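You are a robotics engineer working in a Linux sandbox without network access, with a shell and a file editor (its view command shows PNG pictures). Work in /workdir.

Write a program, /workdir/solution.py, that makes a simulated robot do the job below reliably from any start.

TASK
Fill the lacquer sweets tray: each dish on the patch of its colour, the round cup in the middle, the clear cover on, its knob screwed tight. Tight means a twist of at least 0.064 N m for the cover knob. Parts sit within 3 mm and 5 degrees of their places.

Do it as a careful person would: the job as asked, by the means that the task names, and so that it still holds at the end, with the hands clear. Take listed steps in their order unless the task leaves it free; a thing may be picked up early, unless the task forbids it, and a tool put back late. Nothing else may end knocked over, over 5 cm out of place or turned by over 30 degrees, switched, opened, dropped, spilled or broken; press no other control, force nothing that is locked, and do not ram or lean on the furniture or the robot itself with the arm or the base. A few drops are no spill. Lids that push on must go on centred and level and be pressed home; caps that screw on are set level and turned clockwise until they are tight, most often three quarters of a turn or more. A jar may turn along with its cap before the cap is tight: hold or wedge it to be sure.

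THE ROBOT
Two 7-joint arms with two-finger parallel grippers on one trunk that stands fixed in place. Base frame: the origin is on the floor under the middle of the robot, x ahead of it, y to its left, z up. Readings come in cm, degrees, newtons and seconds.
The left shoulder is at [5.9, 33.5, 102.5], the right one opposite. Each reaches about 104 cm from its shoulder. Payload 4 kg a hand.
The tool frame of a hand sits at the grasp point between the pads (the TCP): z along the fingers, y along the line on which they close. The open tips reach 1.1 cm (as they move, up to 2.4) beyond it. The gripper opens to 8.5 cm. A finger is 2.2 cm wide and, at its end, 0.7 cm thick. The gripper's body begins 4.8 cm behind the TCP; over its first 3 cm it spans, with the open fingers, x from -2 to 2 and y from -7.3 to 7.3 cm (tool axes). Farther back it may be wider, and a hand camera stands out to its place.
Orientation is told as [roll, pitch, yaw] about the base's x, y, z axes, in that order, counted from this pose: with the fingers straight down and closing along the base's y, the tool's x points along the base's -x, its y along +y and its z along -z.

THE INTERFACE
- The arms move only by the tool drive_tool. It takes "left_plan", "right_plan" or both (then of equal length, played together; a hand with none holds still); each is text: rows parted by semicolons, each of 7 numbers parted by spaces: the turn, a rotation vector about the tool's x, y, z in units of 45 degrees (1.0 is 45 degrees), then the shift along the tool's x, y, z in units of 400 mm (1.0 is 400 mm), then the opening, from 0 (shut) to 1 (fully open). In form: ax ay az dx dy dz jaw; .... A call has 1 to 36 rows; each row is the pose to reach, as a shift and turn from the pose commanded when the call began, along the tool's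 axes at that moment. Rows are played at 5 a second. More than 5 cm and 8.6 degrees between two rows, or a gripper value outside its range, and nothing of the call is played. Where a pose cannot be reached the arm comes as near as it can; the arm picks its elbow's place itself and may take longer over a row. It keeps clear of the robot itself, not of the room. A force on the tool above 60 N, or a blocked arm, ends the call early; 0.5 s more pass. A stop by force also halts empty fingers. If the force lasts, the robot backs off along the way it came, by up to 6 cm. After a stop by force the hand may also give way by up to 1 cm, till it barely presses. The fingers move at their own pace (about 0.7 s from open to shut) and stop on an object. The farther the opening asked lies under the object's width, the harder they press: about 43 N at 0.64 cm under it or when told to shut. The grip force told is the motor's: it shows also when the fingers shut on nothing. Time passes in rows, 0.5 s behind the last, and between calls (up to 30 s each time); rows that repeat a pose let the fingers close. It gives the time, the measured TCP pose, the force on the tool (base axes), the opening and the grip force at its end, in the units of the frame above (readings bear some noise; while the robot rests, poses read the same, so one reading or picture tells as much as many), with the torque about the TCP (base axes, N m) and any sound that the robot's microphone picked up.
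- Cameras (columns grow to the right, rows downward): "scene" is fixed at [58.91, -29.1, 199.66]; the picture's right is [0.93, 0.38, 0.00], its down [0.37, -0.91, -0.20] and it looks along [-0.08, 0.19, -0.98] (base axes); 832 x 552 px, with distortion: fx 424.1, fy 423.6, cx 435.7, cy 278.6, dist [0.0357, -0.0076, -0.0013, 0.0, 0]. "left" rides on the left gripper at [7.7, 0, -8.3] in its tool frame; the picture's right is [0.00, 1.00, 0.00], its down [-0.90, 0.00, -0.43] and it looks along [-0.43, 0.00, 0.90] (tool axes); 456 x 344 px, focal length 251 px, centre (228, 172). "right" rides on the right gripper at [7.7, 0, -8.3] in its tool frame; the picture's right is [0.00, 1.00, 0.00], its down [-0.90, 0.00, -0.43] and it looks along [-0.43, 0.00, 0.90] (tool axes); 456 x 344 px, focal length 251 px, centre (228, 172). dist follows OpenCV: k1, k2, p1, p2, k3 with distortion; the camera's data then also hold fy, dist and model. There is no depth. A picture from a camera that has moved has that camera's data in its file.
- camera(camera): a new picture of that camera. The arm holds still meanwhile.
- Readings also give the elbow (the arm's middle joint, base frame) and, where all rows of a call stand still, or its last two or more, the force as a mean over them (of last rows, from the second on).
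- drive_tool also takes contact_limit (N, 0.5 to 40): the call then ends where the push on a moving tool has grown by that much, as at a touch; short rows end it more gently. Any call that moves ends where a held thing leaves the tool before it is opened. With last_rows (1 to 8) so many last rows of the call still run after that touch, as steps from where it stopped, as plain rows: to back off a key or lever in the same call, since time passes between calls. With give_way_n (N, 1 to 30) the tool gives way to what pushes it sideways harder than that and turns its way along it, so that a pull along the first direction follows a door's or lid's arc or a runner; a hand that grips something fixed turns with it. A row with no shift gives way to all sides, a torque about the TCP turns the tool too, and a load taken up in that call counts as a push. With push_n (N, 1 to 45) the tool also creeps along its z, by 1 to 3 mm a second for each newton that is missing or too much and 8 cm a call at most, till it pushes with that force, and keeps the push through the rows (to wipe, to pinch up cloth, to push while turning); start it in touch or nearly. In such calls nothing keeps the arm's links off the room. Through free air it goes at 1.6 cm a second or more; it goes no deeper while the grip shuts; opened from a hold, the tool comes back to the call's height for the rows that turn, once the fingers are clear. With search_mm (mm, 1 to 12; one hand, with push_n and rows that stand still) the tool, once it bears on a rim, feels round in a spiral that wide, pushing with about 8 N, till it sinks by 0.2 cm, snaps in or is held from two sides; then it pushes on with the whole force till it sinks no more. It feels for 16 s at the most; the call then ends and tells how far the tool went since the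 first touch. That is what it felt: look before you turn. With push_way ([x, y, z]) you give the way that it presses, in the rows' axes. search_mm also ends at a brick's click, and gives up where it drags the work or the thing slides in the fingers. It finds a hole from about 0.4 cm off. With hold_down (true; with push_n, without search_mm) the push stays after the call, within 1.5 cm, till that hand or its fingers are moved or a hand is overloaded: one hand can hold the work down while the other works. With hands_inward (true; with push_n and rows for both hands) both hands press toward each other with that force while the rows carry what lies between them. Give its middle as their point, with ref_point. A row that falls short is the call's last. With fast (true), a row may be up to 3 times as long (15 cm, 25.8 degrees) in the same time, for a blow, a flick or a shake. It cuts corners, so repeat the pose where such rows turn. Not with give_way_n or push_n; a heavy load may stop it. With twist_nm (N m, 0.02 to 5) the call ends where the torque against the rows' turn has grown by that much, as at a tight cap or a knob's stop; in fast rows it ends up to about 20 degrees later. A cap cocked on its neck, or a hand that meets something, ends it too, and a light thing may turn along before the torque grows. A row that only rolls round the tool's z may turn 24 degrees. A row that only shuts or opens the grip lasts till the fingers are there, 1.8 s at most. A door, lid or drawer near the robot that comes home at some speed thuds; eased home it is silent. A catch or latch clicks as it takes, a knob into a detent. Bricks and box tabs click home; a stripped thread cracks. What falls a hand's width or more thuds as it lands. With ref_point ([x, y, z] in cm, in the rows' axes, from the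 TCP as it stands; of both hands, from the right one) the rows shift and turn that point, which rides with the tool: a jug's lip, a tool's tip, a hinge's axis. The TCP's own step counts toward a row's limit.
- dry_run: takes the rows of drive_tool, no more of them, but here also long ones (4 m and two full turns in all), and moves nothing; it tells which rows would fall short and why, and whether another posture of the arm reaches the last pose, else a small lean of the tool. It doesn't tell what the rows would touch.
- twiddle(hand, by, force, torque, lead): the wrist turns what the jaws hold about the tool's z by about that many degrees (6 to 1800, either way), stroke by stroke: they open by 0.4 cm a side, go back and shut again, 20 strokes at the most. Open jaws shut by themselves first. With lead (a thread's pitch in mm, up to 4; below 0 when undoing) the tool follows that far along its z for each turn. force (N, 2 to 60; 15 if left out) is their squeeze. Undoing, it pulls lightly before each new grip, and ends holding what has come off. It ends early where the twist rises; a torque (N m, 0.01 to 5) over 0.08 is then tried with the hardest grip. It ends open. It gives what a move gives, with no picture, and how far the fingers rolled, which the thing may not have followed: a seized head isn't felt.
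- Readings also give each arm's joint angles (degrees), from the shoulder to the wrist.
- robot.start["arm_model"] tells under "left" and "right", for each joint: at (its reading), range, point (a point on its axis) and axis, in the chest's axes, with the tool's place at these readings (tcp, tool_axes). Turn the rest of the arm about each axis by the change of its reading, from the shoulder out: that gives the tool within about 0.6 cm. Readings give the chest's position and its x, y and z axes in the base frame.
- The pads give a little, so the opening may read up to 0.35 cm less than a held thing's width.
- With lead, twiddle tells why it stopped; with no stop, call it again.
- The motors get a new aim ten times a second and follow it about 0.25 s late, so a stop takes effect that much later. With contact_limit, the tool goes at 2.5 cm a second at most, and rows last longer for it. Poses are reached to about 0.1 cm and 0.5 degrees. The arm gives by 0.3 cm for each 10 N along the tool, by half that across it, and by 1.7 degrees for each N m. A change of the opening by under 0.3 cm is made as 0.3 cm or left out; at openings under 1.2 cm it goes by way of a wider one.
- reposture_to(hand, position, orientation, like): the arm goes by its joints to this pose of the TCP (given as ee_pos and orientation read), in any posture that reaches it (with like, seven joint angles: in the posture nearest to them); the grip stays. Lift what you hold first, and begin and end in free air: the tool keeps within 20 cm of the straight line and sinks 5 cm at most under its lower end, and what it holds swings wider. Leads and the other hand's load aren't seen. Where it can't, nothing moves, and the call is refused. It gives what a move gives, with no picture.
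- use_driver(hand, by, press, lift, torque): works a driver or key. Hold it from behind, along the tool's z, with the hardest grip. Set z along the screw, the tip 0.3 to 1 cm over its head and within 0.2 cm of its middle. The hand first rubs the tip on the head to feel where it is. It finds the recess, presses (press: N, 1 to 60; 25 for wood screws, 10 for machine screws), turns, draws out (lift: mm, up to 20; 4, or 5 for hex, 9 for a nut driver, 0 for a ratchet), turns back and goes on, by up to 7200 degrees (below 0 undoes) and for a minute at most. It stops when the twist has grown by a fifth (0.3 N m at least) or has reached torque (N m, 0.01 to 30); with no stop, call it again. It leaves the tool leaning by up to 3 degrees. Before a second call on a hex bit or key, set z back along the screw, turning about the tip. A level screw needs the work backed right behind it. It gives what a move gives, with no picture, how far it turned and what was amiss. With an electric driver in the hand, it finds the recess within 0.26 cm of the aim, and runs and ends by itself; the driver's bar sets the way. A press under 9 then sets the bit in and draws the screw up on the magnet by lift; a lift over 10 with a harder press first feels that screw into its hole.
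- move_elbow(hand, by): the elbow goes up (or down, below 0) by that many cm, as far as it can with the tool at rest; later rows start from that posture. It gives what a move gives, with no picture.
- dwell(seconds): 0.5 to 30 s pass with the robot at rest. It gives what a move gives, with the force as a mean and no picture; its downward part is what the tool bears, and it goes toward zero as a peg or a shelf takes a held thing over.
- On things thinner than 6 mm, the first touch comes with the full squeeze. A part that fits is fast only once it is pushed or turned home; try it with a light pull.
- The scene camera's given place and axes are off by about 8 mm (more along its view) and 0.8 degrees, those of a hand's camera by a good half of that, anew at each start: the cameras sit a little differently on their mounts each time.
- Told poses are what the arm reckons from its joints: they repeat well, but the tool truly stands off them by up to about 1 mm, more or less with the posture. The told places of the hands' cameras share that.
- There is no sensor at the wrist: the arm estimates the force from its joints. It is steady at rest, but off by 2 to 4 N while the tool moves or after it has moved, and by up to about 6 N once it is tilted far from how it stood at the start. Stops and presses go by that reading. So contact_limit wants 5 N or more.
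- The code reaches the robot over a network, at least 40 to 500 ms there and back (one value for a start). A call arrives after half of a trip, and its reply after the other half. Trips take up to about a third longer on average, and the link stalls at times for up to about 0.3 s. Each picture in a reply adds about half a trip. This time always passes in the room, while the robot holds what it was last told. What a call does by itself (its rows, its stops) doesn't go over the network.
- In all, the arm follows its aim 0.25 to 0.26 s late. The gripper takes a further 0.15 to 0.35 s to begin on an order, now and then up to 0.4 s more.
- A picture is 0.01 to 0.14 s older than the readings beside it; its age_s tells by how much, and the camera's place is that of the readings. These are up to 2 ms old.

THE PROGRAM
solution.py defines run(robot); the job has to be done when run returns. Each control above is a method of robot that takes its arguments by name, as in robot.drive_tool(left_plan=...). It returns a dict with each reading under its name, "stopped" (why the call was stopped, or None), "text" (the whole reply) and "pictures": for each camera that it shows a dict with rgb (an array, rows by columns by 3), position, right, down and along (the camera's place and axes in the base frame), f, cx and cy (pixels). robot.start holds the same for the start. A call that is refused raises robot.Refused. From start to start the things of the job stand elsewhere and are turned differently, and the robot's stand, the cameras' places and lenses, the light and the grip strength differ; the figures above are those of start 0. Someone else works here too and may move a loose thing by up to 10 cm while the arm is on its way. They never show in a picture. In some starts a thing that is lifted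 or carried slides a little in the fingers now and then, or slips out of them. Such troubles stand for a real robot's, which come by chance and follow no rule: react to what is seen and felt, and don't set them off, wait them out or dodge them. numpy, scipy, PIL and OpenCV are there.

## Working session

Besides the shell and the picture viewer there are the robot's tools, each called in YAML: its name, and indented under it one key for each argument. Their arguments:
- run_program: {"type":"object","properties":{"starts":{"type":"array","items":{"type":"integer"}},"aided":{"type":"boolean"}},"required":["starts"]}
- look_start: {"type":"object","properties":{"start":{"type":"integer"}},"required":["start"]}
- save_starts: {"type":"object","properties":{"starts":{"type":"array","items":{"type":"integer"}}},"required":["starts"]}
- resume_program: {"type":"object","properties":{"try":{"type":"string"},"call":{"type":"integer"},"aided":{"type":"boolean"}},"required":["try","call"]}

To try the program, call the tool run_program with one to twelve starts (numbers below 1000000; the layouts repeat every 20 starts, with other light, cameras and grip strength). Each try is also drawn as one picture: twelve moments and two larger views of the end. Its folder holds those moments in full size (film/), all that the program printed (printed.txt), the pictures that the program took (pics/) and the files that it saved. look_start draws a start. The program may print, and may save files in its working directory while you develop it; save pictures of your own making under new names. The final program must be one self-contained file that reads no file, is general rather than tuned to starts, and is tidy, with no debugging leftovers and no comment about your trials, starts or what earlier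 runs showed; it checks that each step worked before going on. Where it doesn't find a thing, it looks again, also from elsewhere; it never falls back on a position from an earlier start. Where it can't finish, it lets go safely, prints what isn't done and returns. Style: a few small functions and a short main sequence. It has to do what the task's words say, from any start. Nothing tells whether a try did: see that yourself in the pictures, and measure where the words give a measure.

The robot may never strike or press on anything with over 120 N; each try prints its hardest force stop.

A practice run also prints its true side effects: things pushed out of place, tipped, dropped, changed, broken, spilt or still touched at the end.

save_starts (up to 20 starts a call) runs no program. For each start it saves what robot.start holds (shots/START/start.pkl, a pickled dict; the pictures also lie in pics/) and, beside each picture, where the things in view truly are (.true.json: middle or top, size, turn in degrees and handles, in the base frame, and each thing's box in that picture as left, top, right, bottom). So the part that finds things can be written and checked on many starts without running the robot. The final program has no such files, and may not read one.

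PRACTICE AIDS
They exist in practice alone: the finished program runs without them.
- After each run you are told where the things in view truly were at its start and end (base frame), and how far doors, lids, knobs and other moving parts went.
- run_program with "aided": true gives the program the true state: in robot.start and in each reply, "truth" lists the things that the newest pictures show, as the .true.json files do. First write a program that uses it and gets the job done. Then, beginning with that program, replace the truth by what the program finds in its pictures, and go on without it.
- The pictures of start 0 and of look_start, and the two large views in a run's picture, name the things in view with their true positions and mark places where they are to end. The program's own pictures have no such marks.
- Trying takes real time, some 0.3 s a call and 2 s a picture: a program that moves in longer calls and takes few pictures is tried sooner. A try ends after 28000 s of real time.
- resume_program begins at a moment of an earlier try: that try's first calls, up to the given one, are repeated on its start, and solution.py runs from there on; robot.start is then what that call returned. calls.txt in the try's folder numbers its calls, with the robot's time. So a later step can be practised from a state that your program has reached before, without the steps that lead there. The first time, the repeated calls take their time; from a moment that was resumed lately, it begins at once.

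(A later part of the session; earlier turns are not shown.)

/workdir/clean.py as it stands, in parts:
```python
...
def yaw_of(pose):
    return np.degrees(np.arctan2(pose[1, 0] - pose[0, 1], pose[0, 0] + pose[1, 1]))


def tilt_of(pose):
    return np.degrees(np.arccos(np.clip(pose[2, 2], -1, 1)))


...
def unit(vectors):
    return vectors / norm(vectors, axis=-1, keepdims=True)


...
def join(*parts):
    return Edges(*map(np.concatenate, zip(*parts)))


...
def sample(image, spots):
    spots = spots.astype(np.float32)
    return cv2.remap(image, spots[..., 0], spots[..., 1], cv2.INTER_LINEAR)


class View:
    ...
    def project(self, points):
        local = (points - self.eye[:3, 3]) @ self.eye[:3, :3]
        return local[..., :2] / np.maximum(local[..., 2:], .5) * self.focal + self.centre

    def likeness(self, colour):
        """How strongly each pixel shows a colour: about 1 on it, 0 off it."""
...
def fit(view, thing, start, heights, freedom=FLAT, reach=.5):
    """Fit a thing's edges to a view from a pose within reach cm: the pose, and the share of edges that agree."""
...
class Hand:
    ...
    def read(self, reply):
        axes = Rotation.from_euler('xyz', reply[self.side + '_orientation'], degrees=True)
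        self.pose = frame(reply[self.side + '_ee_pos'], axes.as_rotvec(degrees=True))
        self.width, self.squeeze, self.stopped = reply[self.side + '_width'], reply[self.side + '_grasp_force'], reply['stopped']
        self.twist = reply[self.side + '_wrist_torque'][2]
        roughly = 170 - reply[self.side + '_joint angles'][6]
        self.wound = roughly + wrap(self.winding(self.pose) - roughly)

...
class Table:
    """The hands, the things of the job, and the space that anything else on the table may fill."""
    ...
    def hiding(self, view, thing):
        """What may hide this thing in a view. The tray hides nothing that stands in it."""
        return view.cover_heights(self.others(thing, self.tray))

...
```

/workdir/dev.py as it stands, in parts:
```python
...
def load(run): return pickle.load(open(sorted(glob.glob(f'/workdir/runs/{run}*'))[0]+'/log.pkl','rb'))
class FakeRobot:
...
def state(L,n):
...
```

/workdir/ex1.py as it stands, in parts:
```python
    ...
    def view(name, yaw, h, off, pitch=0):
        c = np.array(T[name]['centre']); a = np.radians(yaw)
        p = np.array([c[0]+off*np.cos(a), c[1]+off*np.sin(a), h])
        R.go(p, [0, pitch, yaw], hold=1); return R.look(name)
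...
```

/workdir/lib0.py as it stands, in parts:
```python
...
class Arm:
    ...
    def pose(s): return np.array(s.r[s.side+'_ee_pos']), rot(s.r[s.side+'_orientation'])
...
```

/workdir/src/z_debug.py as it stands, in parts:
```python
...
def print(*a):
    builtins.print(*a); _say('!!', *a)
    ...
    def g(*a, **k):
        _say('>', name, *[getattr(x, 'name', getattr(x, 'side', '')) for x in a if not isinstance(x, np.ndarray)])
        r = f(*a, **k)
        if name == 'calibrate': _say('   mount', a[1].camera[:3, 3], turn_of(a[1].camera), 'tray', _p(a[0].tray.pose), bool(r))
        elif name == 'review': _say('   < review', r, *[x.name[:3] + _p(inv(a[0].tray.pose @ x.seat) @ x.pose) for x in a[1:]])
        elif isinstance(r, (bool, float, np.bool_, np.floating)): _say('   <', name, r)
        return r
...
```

```bash
cd /workdir && cat > t_stats.py <<'E'
from dev import *
import re
for r in sorted(glob.glob('runs/019_*')+glob.glob('runs/038_*')):
    L=pickle.load(open(r+'/log.pkl','rb')); t=Table(FakeRobot(L['start']))
    print(r[5:], *[ (inv(h.camera)@c)[:3,3] for h,c in zip(t.hands,L['cameras'])])
    txt=open(r+'/debug.txt').read()
    seq={}
    for m in re.finditer(r'< review \w+ (.*)',txt):
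        for n,x,y in re.findall(r'(\w\w\w)\((-?[\d.]+),(-?[\d.]+),',m.group(1)): seq.setdefault(n,[]).append(f'{float(x):.2f}')
    print('     ',' | '.join(k+' '+v[0]+' '+(v[1] if len(v)>1 else '')+' '+v[-1] for k,v in seq.items()))
E
python t_stats.py; awk '/> bring  pink/{f=1} /> bring  red/{f=0} f' runs/038_start53/debug.txt | cut -c1-200 | head -40
```

```text
019_start26 [ 0.46 -0.31  1.01] [ 0.11 -0.19  0.09]
      pur -0.00 0.02 0.01 | gre -0.00 -0.01 -0.01 | pin 0.00 0.05 0.02 | red -0.04 0.00 0.01 | yel -0.19 -0.14 -0.16 | blu -0.04 -0.08 -0.03 | cup 0.05 0.05 0.03 | cov 0.03 0.03 -0.13
019_start28 [-0.07 -0.04  0.31] [-0.25 -0.18 -0.37]
      pur -0.01 -0.00 0.01 | gre 0.01 0.02 0.00 | pin -0.05 -0.05 -0.05 | red 0.00 -0.01 0.01 | blu 0.02 0.03 0.01 | yel 0.03 0.04 0.02 | cup 0.09 0.08 0.10 | cov -0.00 0.01 0.12
019_start31 [ 0.18 -0.18 -0.52] [0.17 0.05 0.63]
      pur -0.05 -0.05 -0.04 | gre 0.04 0.04 0.03 | pin -0.05 -0.05 -0.05 | red -0.04 -0.04 -0.03 | blu -0.04 0.01 -0.01 | yel -0.02 -0.01 -0.01 | cup -0.00 -0.00 0.03 | cov 0.03 0.03 0.10
019_start40 [-0.03  0.18  1.64] [0.09 0.01 0.09]
      pur -0.10 -0.15 -0.14 | gre -0.01 0.01 0.01 | pin -0.02 -0.02 0.00 | red 0.00 -0.10 -0.02 | blu -0.03 -0.01 -0.02 | yel 0.04 -0.01 0.03 | cup -0.01 -0.02 0.03 | cov -0.04 -0.04 0.12
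019_start42 [-0.44 -0.03  0.23] [ 0.29 -0.14  0.37]
      pur -0.00 -0.02 -0.01 | gre 0.01 0.02 0.01 | pin 0.01 0.00 -0.01 | red 0.00 -0.02 0.02 | yel 0.00 0.01 0.02 | blu -0.07 -0.02 -0.03 | cup 0.08 0.07 0.11 | cov 0.04 0.04 0.04
019_start43 [-0.28  0.25  0.57] [ 0.12 -0.09 -0.09]
      gre 0.02 0.01 0.00 | pur -0.17 -0.23 -0.21 | pin 0.01 0.02 0.02 | red -0.00 0.01 0.02 | blu 0.00 -0.02 -0.00 | yel 0.00 -0.01 0.01 | cup -0.01 -0.01 0.02 | cov -0.09 -0.09 0.14
038_start44 [ 0.32 -0.37  0.15] [-0.35  0.11 -0.64]
      pur -0.00 -0.07 -0.00 | gre -0.04 -0.02 -0.03 | red 0.01 0.03 0.01 | pin 0.01 0.01 0.02 | blu -0.06 -0.02 -0.04 | yel -0.01 -0.00 -0.01 | cup -0.00 0.01 0.04 | cov -0.10 -0.10 0.06
038_start45 [ 0.34 -0.29 -0.93] [ 0.47 -0.12 -0.01]
      gre 0.03 0.05 0.05 | pur -0.06 -0.06 -0.04 | pin 0.03 0.01 0.05 | red 0.02 -0.05 0.02 | blu -0.01 0.06 0.03 | yel 0.01 -0.00 0.01 | cup 0.06 0.06 0.07 | cov 0.04 0.04 0.08
038_start47 [ 0.19 -0.06  0.09] [0.48 0.1  1.17]
      pur 0.01 -0.03 0.01 | gre -0.09 -0.08 -0.09 | pin 0.01 0.01 0.04 | red 0.01 -0.01 -0.01 | yel 0.02 0.03 0.00 | blu 0.03 -0.01 -0.00 | cup -0.01 -0.01 -0.01 | cov -0.04 -0.04 0.07
038_start49 [0.02 0.43 0.61] [-0.48  0.36  0.89]
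      pur -0.08 -0.08 -0.08 | gre -0.03 0.01 0.01 | pin -0.06 -0.03 -0.03 | red -0.01 -0.00 -0.00 | yel 0.04 0.05 0.05 | blu -0.00 0.04 0.04 | cup 0.01 -0.01 -0.01
038_start50 [-0.29 -0.28 -0.34] [0.22 0.04 0.53]
      gre -0.06 -0.06 -0.05 | pur -0.01 0.00 0.01 | red 0.00 -0.07 0.01 | pin 0.00 0.01 0.02 | blu -0.04 -0.01 -0.06 | yel -0.05 -0.05 -0.03 | cup 0.04 0.05 0.07 | cov -0.04 -0.04 -0.00
038_start52 [ 0.33 -0.06  0.81] [ 0.27 -0.09  0.41]
      gre 0.03 0.01 0.03 | pur -0.04 -0.04 -0.13 | pin -0.02 -0.04 -0.03 | red -0.02 -0.08 -0.04 | blu -0.03 0.01 -0.05 | yel -0.05 -0.05 -0.03 | cup -0.00 -0.01 0.02 | cov 0.01 0.01 0.16
038_start53 [-0.28  0.11 -0.27] [ 0.16  0.56 -0.12]
      gre -0.01 -0.01 0.00 | pur -0.00 -0.05 -0.05 | pin -0.20 -0.19 -0.18 | red 0.03 0.00 0.02 | blu 0.02 -0.00 0.01 | yel -0.01 -0.02 -0.02 | cup 0.02 0.03 0.03 | cov 0.00 0.01 0.12
038_start54 [-0.  0.  0.] [-0.  0.  0.]
      
> bring  pink dish
> pick  left pink dish
  72 t164.1 r n20 (41.76,-39.59,107.14 y167.5 t0.1) w183 j [7, 7, 20, 94, -3, 79, 1] jaw 6.66 0.0 F[0.5, 1.0, -1.2] Tz -0.07   
  73 t168.8 r n20 (40.02,-43.99,108.00 y-68.0 t0.1) w51 j [-8, 6, 12, 94, -2, 80, 132] jaw 6.66 0.1 F[0.4, 0.4, -0.8] Tz -0.09   
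  74 t170.7 r n6 (40.03,-44.00,108.00 y-32.2 t0.3) w15 j [-10, 6, 9, 94, -1, 80, 167] jaw 6.66 0.0 F[-0.1, 0.0, -1.0] Tz 0.07   
  75 t175.4 l n20 (57.46,23.31,88.42 y40.9 t0.2) w52 j [10, 38, -2, 84, 2, 58, 127] jaw 6.63 0.1 F[-2.5, -1.2, -1.4] Tz 0.11   
  76 t178.2 l n11 (57.44,23.24,88.41 y115.1 t0.2) w126 j [21, 38, 17, 84, -12, 60, 64] jaw 6.63 0.1 F[-0.2, -0.1, -0.3] Tz 0.02   
  77 LOOK left
     search pink dish0 (57.40,23.24,82.00 y24.7 t0.0) 0.97
  78 t179.4 l n1 (57.44,23.24,88.42 y115.0 t0.2) w126 j [21, 38, 17, 84, -12, 60, 64] jaw 6.63 0.2 F[-0.3, -0.2, -0.3] Tz 0.02   
  79 t182.1 l n10 (57.40,23.31,85.50 y115.0 t0.2) w126 j [21, 40, 17, 87, -13, 55, 65] jaw 6.63 0.1 F[-0.2, -1.3, 0.2] Tz -0.01 {'contact_limit': 7}  
  80 t183.3 l n1 (57.40,23.31,85.54 y115.0 t0.2) w126 j [21, 40, 17, 87, -13, 55, 65] jaw 5.68 38.4 F[-0.3, -1.5, 0.5] Tz 0.03   
  81 t184.2 l n1 (57.39,23.31,87.04 y115.0 t0.2) w126 j [21, 39, 17, 86, -12, 57, 64] jaw 5.68 38.8 F[-1.5, 0.1, -0.5] Tz -0.12   
> set_on  left tray 
  82 t185.3 l n2 (57.40,23.31,90.58 y115.0 t0.2) w126 j [22, 36, 19, 83, -12, 62, 64] jaw 5.68 38.9 F[-1.7, -0.1, -2.9] Tz 0.04   
  83 t190.0 l n20 (52.77,3.08,90.52 y166.2 t0.2) w199 j [48, 42, 30, 76, -21, 68, -3] jaw 5.68 38.6 F[-0.9, -0.9, -1.4] Tz 0.09   
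  84 t193.6 l n15 (52.75,3.15,90.55 y-91.1 t0.2) w302 j [60, 48, 54, 77, -39, 74, -93] jaw 5.68 38.6 F[-0.2, 0.5, -1.3] Tz -0.04   
  85 LOOK left
     hold (-0.06,0.05,-3.54 y-90.3 t0.2) -> (-0.03,-0.02,-3.55 y-90.6 t0.2) [-0.01  0.02 -0.34]
     search tray0 (58.55,3.08,82.00 y-1.1 t0.0) 0.92
> lower left 
  86 t194.9 l n1 (52.91,3.22,90.52 y-90.6 t0.5) w302 j [59, 49, 54, 76, -39, 76, -94] jaw 5.68 38.9 F[-0.4, -1.0, -0.8] Tz -0.1   
  87 t197.4 l n9 (52.80,3.16,87.87 y-90.7 t0.3) w302 j [59, 50, 53, 78, -40, 72, -93] jaw 5.68 38.4 F[-0.9, -0.6, -1.2] Tz 0.08 {'contact_limit': 6}  
   < lower 1.5151149770031793
  88 LOOK left
     hold (-0.03,-0.02,-3.55 y-90.6 t0.2) -> (-0.04,-0.01,-3.53 y-90.6 t0.3) [-0.03  0.04  0.  ]
     search tray0 (58.54,3.06,82.00 y-1.2 t0.0) 0.78
> lower left 
  89 t198.7 l n1 (52.82,3.18,87.90 y-90.7 t0.4) w302 j [59, 50, 53, 78, -40, 72, -93] jaw 5.68 38.6 F[-1.4, -0.8, -1.1] Tz 0.03   
  90 t202.8 l n18 (52.87,3.15,86.35 y-90.6 t0.2) w302 j [59, 51, 52, 79, -41, 70, -92] jaw 5.68 38.5 F[-0.9, 0.2, 0.8] Tz 0.09 {'contact_limit': 6} stopped in row 17 (left hand): the force on the tool
   < lower 0.022608105567030634
   < set_on 0.022608105567030634
> let_go left
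  91 t204.1 l n1 (52.87,3.15,86.35 y-90.6 t0.2) w302 j [59, 51, 52, 79, -41, 70, -92] jaw 6.66 0.1 F[-1.3, -0.4, 0.6] Tz -0.02   
  92 t205.4 l n3 (52.87,3.21,91.37 y-90.6 t0.2) w302 j [59, 47, 54, 75, -38, 76, -95] jaw 6.66 0.1 F[-1.4, -0.8, 0.0] Tz 0.01   
> review  pink dish
  93 t207.4 l n7 (58.52,3.01,98.96 y-87.8 t0.1) w302 j [50, 50, 53, 53, -38, 92, -102] jaw 6.66 0.1 F[-0.6, -0.8, -0.6] Tz 0.14   
  94 LOOK left
     search tray0 (58.80,3.07,82.00 y-1.3 t0.0) 0.99
     seated? pink dish (-0.20,0.03,0.00 y0.4 t0.0) 0.95
```

```bash
cd /workdir && nproc && cat > t_match.py <<'E'
from dev import *
import multiprocessing as mp, collections
cv2.setNumThreads(1)
def make(w, mode):
  def match(edges, view, reach):
    spots = view.project(edges.at)
    normals = unit(view.project(edges.at + .01 * edges.along) - spots)[:, ::-1] * (-1, 1)
    steps = np.arange(-int(2 * reach) - 4, int(2 * reach) + 5) / 2
    scan = spots[:, None] + normals[:, None] * steps[:, None]
    rgb, like = sample(view.rgb, scan), np.zeros(scan.shape[:2], np.float32)
    for colour in np.unique(edges.colour):
        like[edges.colour == colour] = sample(view.likeness(colour), scan[edges.colour == colour])
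    d = rgb[:, 5:-1] - rgb[:, 1:-5]
    drop = np.maximum(like[:, 1:-5] - like[:, 5:-1], 0)
    slope = norm(d, axis=2)
    if mode == 'add': slope = slope + w * drop
    if mode == 'mul': slope = slope ** (1 - w) * drop ** w
    if mode == 'pink': slope = slope + w * drop * (edges.colour == 'pink')[:, None]
    before, here, after = slope[:, :-2], slope[:, 1:-1], slope[:, 2:]
    inside, outside, steps = like[:, 1:-7], like[:, 7:-1], steps[4:-4]
    good = (here >= before) & (here > after) & (here > .04) & (inside > 1.25 * outside + .08)
    merit = good * np.sqrt(here * np.abs(inside - outside)) * np.exp(-(steps / reach) ** 2)
    best = np.arange(len(spots)), merit.argmax(axis=1)
    between = .25 * (before - after)[best] / np.minimum((before - 2 * here + after)[best], -1e-6)
    return spots + normals * (steps[best[1]] + np.clip(between, -.5, .5))[:, None], normals, good[best]
  return match
V=eval(sys.argv[1])
def job(r):
    L=pickle.load(open(r+'/log.pkl','rb')); out=[]
    ks=L['looks']
    for i,k in enumerate(ks[:-1]):
        if k['n']<30: continue
        t,v,_=state(L,k['n']); nxt=ks[i+1]
        for x in t.things:
            if x.pose is None or x.name==k['load'] or tilt_of(x.pose)>1: continue
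            if norm(x.pose[:3,3]-v.eye[:3,3])>30: continue
            H=t.hiding(v,x); res=[]
            for w,m in V:
                globals()['match']=make(w,m)
                p,s=fit(v,x,x.pose,H,reach=.5)
                if s==0: break
                res.append((p[0,3],p[1,3],yaw_of(inv(x.pose)@p),s))
            if len(res)==len(V) and max(q[3] for q in res)>.6:
                out.append((r,x.name,x.rest is not None,tuple(np.round(x.pose[:2,3]/1.5)),np.array(res)))
    return out
if __name__=='__main__':
    with mp.Pool(8) as P_: R=sum(P_.map(job,sorted(glob.glob('runs/019_*')+[g for g in glob.glob('runs/038_*') if not g.endswith(('54','49'))])),[])
    print(V)
    for seated in (False,True):
      for name in sorted({r[1] for r in R}):
        rows=[r for r in R if r[1]==name and r[2]==seated]
        if not rows: continue
        A=np.array([r[4] for r in rows]); G=collections.defaultdict(list)
        for r in rows: G[r[0],r[3]].append(r[4])
        dev=np.concatenate([np.hypot(*(np.array(g)-np.median(g,axis=0))[...,:2].transpose(2,0,1)) for g in G.values() if len(g)>2] or [np.zeros((1,len(V)))])
        print(f'{name:12s}{int(seated)} n{len(rows):4d} mean',A[...,3].mean(0),'p10',np.percentile(A[...,3],10,axis=0),'dev50',np.round(100*np.median(dev,axis=0),1),'dev90',np.round(100*np.percentile(dev,90,axis=0),1))
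E
time OMP_NUM_THREADS=1 python t_match.py "[(0,'add'),(.5,'add'),(1,'add'),(2,'add'),(.5,'mul')]"
```

```text
2
[(0, 'add'), (0.5, 'add'), (1, 'add'), (2, 'add'), (0.5, 'mul')]
blue dish   0 n  32 mean [0.93 0.93 0.93 0.93 0.93] p10 [0.76 0.76 0.76 0.76 0.76] dev50 [2. 2. 2. 2. 2.] dev90 [2.4 2.4 2.4 2.4 2.4]
cover       0 n  47 mean [0.83 0.83 0.83 0.83 0.83] p10 [0.65 0.65 0.65 0.65 0.65] dev50 [4.1 4.1 4.1 4.1 4.1] dev90 [12.6 12.6 12.6 12.6 12.6]
cup         0 n  34 mean [0.84 0.84 0.84 0.84 0.84] p10 [0.67 0.67 0.67 0.67 0.67] dev50 [4.8 4.8 4.8 4.8 4.8] dev90 [32.3 32.3 32.3 32.3 32.3]
green dish  0 n  40 mean [0.92 0.92 0.92 0.92 0.92] p10 [0.76 0.76 0.76 0.76 0.76] dev50 [3. 3. 3. 3. 3.] dev90 [4.8 4.8 4.8 4.8 4.8]
knob        0 n  54 mean [0.88 0.88 0.88 0.88 0.88] p10 [0.79 0.79 0.79 0.79 0.79] dev50 [3.7 3.7 3.7 3.7 3.7] dev90 [9.2 9.2 9.2 9.2 9.2]
pink dish   0 n  41 mean [0.87 0.87 0.87 0.87 0.87] p10 [0.69 0.69 0.69 0.69 0.69] dev50 [3.4 3.4 3.4 3.4 3.4] dev90 [6.8 6.8 6.8 6.8 6.8]
purple dish 0 n  30 mean [0.94 0.94 0.94 0.94 0.94] p10 [0.8 0.8 0.8 0.8 0.8] dev50 [1. 1. 1. 1. 1.] dev90 [5.2 5.2 5.2 5.2 5.2]
red dish    0 n  38 mean [0.93 0.93 0.93 0.93 0.93] p10 [0.77 0.77 0.77 0.77 0.77] dev50 [4. 4. 4. 4. 4.] dev90 [8. 8. 8. 8. 8.]
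tray        0 n 348 mean [0.87 0.87 0.87 0.87 0.87] p10 [0.73 0.73 0.73 0.73 0.73] dev50 [3.7 3.7 3.7 3.7 3.7] dev90 [7.6 7.6 7.6 7.6 7.6]
yellow dish 0 n  28 mean [0.95 0.95 0.95 0.95 0.95] p10 [0.88 0.88 0.88 0.88 0.88] dev50 [2.8 2.8 2.8 2.8 2.8] dev90 [3.1 3.1 3.1 3.1 3.1]
blue dish   1 n 156 mean [0.93 0.93 0.93 0.93 0.93] p10 [0.85 0.85 0.85 0.85 0.85] dev50 [3.5 3.5 3.5 3.5 3.5] dev90 [10.8 10.8 10.8 10.8 10.8]
cover       1 n  24 mean [0.73 0.73 0.73 0.73 0.73] p10 [0.69 0.69 0.69 0.69 0.69] dev50 [0. 0. 0. 0. 0.] dev90 [0. 0. 0. 0. 0.]
cup         1 n  74 mean [0.94 0.94 0.94 0.94 0.94] p10 [0.87 0.87 0.87 0.87 0.87] dev50 [1.9 1.9 1.9 1.9 1.9] dev90 [6.6 6.6 6.6 6.6 6.6]
green dish  1 n 276 mean [0.92 0.92 0.92 0.92 0.92] p10 [0.72 0.72 0.72 0.72 0.72] dev50 [3.5 3.5 3.5 3.5 3.5] dev90 [8.2 8.2 8.2 8.2 8.2]
pink dish   1 n 204 mean [0.9 0.9 0.9 0.9 0.9] p10 [0.71 0.71 0.71 0.71 0.71] dev50 [3.3 3.3 3.3 3.3 3.3] dev90 [7.3 7.3 7.3 7.3 7.3]
purple dish 1 n 298 mean [0.91 0.91 0.91 0.91 0.91] p10 [0.79 0.79 0.79 0.79 0.79] dev50 [4.6 4.6 4.6 4.6 4.6] dev90 [8.3 8.3 8.3 8.3 8.3]
red dish    1 n 195 mean [0.9 0.9 0.9 0.9 0.9] p10 [0.77 0.77 0.77 0.77 0.77] dev50 [3.9 3.9 3.9 3.9 3.9] dev90 [8.3 8.3 8.3 8.3 8.3]
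yellow dish 1 n 123 mean [0.89 0.89 0.89 0.89 0.89] p10 [0.7 0.7 0.7 0.7 0.7] dev50 [2.7 2.7 2.7 2.7 2.7] dev90 [7.1 7.1 7.1 7.1 7.1]
real	0m45.358s
user	1m27.895s
sys	0m0.609s
```

```bash
cd /workdir && sed -i "s/globals()\['match'\]=make(w,m)/sys.modules['dev'].match=make(w,m)/; s/mp.Pool(8)/mp.Pool(2)/" t_match.py && time OMP_NUM_THREADS=1 python t_match.py "[(0,'add'),(.5,'add'),(1,'add'),(2,'add'),(.5,'mul')]"
```

```text
[(0, 'add'), (0.5, 'add'), (1, 'add'), (2, 'add'), (0.5, 'mul')]
blue dish   0 n  32 mean [0.93 0.95 0.96 0.96 0.96] p10 [0.76 0.86 0.85 0.85 0.85] dev50 [2.  2.3 2.3 2.3 2.3] dev90 [2.4 2.6 2.8 2.7 2.6]
cover       0 n  47 mean [0.83 0.85 0.84 0.84 0.86] p10 [0.65 0.68 0.68 0.68 0.69] dev50 [4.1 4.1 4.1 4.1 4.1] dev90 [12.6 12.3 12.3 12.2 12.3]
cup         0 n  34 mean [0.84 0.84 0.83 0.83 0.79] p10 [0.67 0.68 0.68 0.68 0.56] dev50 [4.8 4.9 4.9 5.  4.9] dev90 [32.3 32.3 32.4 32.4 32.5]
green dish  0 n  40 mean [0.92 0.93 0.93 0.93 0.94] p10 [0.76 0.77 0.77 0.77 0.77] dev50 [3.  2.8 2.9 2.9 2.9] dev90 [ 4.8 10.4 11.4 12.3 10.3]
knob        0 n  55 mean [0.88 0.9  0.9  0.91 0.9 ] p10 [0.79 0.78 0.8  0.79 0.79] dev50 [3.3 3.6 3.5 3.7 3.5] dev90 [10.7 10.4 10.3 10.  10.4]
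pink dish   0 n  43 mean [0.85 0.89 0.92 0.92 0.91] p10 [0.69 0.7  0.76 0.74 0.73] dev50 [3.2 3.6 3.3 3.4 3.5] dev90 [ 6.5  7.5  7.7  8.1 10.3]
purple dish 0 n  30 mean [0.94 0.96 0.96 0.96 0.96] p10 [0.8  0.82 0.82 0.81 0.82] dev50 [1.  3.  3.5 4.1 2.8] dev90 [5.2 5.4 5.3 5.3 5.3]
red dish    0 n  38 mean [0.93 0.93 0.93 0.93 0.93] p10 [0.77 0.77 0.77 0.77 0.77] dev50 [4.  3.9 3.8 3.6 3.7] dev90 [8.  8.1 8.2 8.4 8.2]
tray        0 n 356 mean [0.86 0.88 0.88 0.88 0.89] p10 [0.71 0.74 0.73 0.73 0.74] dev50 [3.6 3.5 3.5 3.5 3.5] dev90 [8.3 8.4 8.5 8.5 8.5]
yellow dish 0 n  28 mean [0.95 0.97 0.97 0.97 0.97] p10 [0.88 0.96 0.97 0.97 0.97] dev50 [2.8 2.7 2.9 2.6 2.6] dev90 [3.1 3.5 4.  4.6 4.3]
blue dish   1 n 156 mean [0.93 0.96 0.97 0.97 0.97] p10 [0.85 0.88 0.9  0.9  0.9 ] dev50 [3.5 3.6 3.3 3.4 3.4] dev90 [10.8  9.5  9.2  8.8  9.4]
cover       1 n  24 mean [0.73 0.76 0.76 0.77 0.78] p10 [0.69 0.71 0.73 0.72 0.74] dev50 [0. 0. 0. 0. 0.] dev90 [0. 0. 0. 0. 0.]
cup         1 n  78 mean [0.91 0.92 0.91 0.92 0.94] p10 [0.84 0.87 0.86 0.86 0.87] dev50 [2.3 2.2 2.3 2.3 2.2] dev90 [6.4 5.8 5.  4.9 6.2]
green dish  1 n 276 mean [0.92 0.93 0.93 0.93 0.94] p10 [0.72 0.75 0.74 0.75 0.75] dev50 [3.5 4.1 4.3 4.6 4. ] dev90 [ 8.2  9.9 10.2 10.7  9. ]
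pink dish   1 n 215 mean [0.87 0.91 0.94 0.94 0.94] p10 [0.68 0.7  0.76 0.76 0.75] dev50 [3.5 3.6 3.5 3.5 3.7] dev90 [7.6 8.1 7.9 8.  8.1]
purple dish 1 n 298 mean [0.91 0.93 0.94 0.94 0.94] p10 [0.79 0.81 0.81 0.81 0.81] dev50 [4.6 5.  5.1 4.8 4.7] dev90 [8.3 9.3 9.7 9.7 8.9]
red dish    1 n 195 mean [0.9  0.93 0.93 0.94 0.94] p10 [0.77 0.81 0.81 0.81 0.81] dev50 [3.9 3.6 3.4 3.5 3.4] dev90 [8.3 8.2 8.1 8.1 8.2]
yellow dish 1 n 124 mean [0.89 0.92 0.93 0.93 0.93] p10 [0.69 0.71 0.73 0.72 0.73] dev50 [2.7 2.8 2.9 2.8 2.9] dev90 [7.3 7.8 7.6 7.6 7.6]
real	0m40.474s
user	1m14.697s
sys	0m0.217s
```

```bash
cd /workdir && cat > t_knob.py <<'E'
from dev import *
L=load('038_start49'); ims=[]
def show(L,n,p,tag):
    t,v,k=state(L,n); c=v.project(np.array(p,float))
    if not (20<c[0]<436 and 20<c[1]<324): return
    r=.9*v.focal/norm(p-v.eye[:3,3]); yy,xx=np.mgrid[:344,:456]; m=np.hypot(xx-c[0],yy-c[1])<r
    print(tag,n,'hue',np.percentile(v.hue[m],[10,50,90]),'chroma',np.percentile(v.chroma[m],[10,50,90]),'sat',np.percentile((v.chroma/v.value)[m],[10,50,90]),'val',np.percentile(v.value[m],[10,50,90]),'like',v.likeness('brass')[m].mean().round(2))
    im=cv2.getRectSubPix(k['pic']['rgb'][...,::-1].copy(),(int(5*r),int(5*r)),tuple(c)); im=cv2.resize(im,(160,160),interpolation=cv2.INTER_CUBIC); cv2.putText(im,f'{tag}{n}',(2,14),0,.5,(0,255,255),1); ims.append(im)
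ns=[k['n'] for k in L['looks']]
show(L,187,np.array([32.8,-23.5,84]),'k')
for n in (196,198,201,203): show(L,n,np.array([46.3,-47.9,89.9]),'s')
for n in [n for n in ns if 585<n<600]: show(L,n,np.array([71,-52,83.4]),'q')
for n in [n for n in ns if 625<n<645]: show(L,n,np.array([34.1,15.5,83.4]),'q')
for r in sorted(glob.glob('runs/019_*')+glob.glob('runs/038_*')):
    M=pickle.load(open(r+'/log.pkl','rb'))
    ks=[i for i,k in enumerate(M['looks']) if k['load']=='knob']
    if ks: k=M['looks'][ks[0]-1]; show(M,k['n'],k['poses']['knob'][:3,3]+(0,0,2),r[-2:]+'k')
    if r[-2:]!='54':
      for k in M['looks']:
        if k['n']<60 and k['side']=='right' and k['poses']['tray'] is not None and k['hand'][1,3]<-20:
            t,v,_=state(M,k['n'])
while len(ims)%8: ims.append(0*ims[0])
cv2.imwrite('v/s.png',np.vstack([np.hstack(ims[i:i+8]) for i in range(0,len(ims),8)]))
E
rm -f v/s.png; python t_knob.py
```

```text
k 187 hue [34.66 35.47 36.46] chroma [0.29 0.34 0.5 ] sat [0.52 0.54 0.56] val [0.54 0.63 0.93] like 1.08
s 196 hue [34.01 34.86 35.96] chroma [0.31 0.39 0.51] sat [0.52 0.54 0.56] val [0.57 0.73 0.97] like 1.13
s 198 hue [33.91 34.64 35.61] chroma [0.3  0.36 0.49] sat [0.53 0.54 0.56] val [0.56 0.66 0.92] like 1.12
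s 201 hue [34.14 35.03 36.01] chroma [0.31 0.39 0.5 ] sat [0.52 0.54 0.56] val [0.57 0.71 0.95] like 1.13
s 203 hue [34.37 34.98 35.75] chroma [0.29 0.35 0.47] sat [0.52 0.54 0.55] val [0.53 0.66 0.9 ] like 1.1
q 586 hue [ 23.78 229.27 323.1 ] chroma [0.01 0.01 0.27] sat [0.02 0.04 0.51] val [0.27 0.28 0.52] like 0.19
q 588 hue [180.35 204.77 251.08] chroma [0.   0.01 0.01] sat [0.02 0.04 0.05] val [0.18 0.19 0.2 ] like 0.0
q 595 hue [35.66 37.55 41.67] chroma [0.65 0.73 0.79] sat [0.67 0.69 0.7 ] val [0.98 1.06 1.14] like 0.27
q 598 hue [31.89 36.1  42.65] chroma [0.52 0.57 0.65] sat [0.63 0.67 0.71] val [0.78 0.85 0.96] like 0.81
q 627 hue [35.61 36.97 38.94] chroma [0.59 0.7  0.78] sat [0.68 0.7  0.71] val [0.86 0.99 1.1 ] like 0.42
q 629 hue [35.3  36.67 38.42] chroma [0.61 0.71 0.75] sat [0.68 0.7  0.72] val [0.88 1.   1.07] like 0.42
q 632 hue [36.01 37.6  43.16] chroma [0.7  0.78 0.8 ] sat [0.67 0.7  0.73] val [1.01 1.1  1.14] like 0.13
q 634 hue [32.88 36.1  38.35] chroma [0.68 0.74 0.78] sat [0.69 0.71 0.73] val [0.96 1.05 1.11] like 0.25
q 643 hue [35.59 38.89 44.55] chroma [0.62 0.69 0.74] sat [0.65 0.69 0.73] val [0.92 1.   1.07] like 0.37
26k 222 hue [35.05 35.76 36.57] chroma [0.23 0.28 0.36] sat [0.48 0.51 0.54] val [0.44 0.54 0.73] like 0.94
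28k 179 hue [33.87 35.1  37.34] chroma [0.3  0.37 0.47] sat [0.48 0.54 0.59] val [0.53 0.68 0.97] like 1.12
31k 188 hue [34.4  36.18 37.99] chroma [0.26 0.33 0.45] sat [0.49 0.52 0.56] val [0.49 0.62 0.91] like 1.06
40k 202 hue [34.26 35.6  37.32] chroma [0.26 0.3  0.39] sat [0.51 0.54 0.57] val [0.47 0.55 0.75] like 1.0
42k 201 hue [33.89 35.61 37.55] chroma [0.25 0.3  0.38] sat [0.47 0.52 0.57] val [0.46 0.58 0.8 ] like 1.0
43k 185 hue [36.16 37.68 39.38] chroma [0.27 0.33 0.43] sat [0.47 0.52 0.57] val [0.5  0.62 0.89] like 1.04
44k 290 hue [39.4  40.57 42.77] chroma [0.21 0.24 0.31] sat [0.42 0.48 0.53] val [0.42 0.5  0.73] like 0.7
45k 186 hue [35.45 36.43 38.17] chroma [0.29 0.36 0.47] sat [0.5  0.53 0.55] val [0.55 0.68 0.94] like 1.12
47k 186 hue [35.32 36.59 39.04] chroma [0.27 0.34 0.44] sat [0.48 0.52 0.55] val [0.51 0.65 0.92] like 1.07
49k 598 hue [30.95 34.31 37.55] chroma [0.49 0.6  0.68] sat [0.61 0.68 0.72] val [0.75 0.89 1.06] like 0.74
50k 175 hue [34.24 36.73 39.27] chroma [0.29 0.33 0.41] sat [0.47 0.52 0.55] val [0.54 0.63 0.85] like 1.06
52k 207 hue [36.98 38.25 40.28] chroma [0.28 0.34 0.42] sat [0.48 0.52 0.55] val [0.53 0.64 0.84] like 1.04
53k 211 hue [34.81 35.78 37.34] chroma [0.25 0.31 0.41] sat [0.48 0.52 0.56] val [0.48 0.6  0.84] like 1.03
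```

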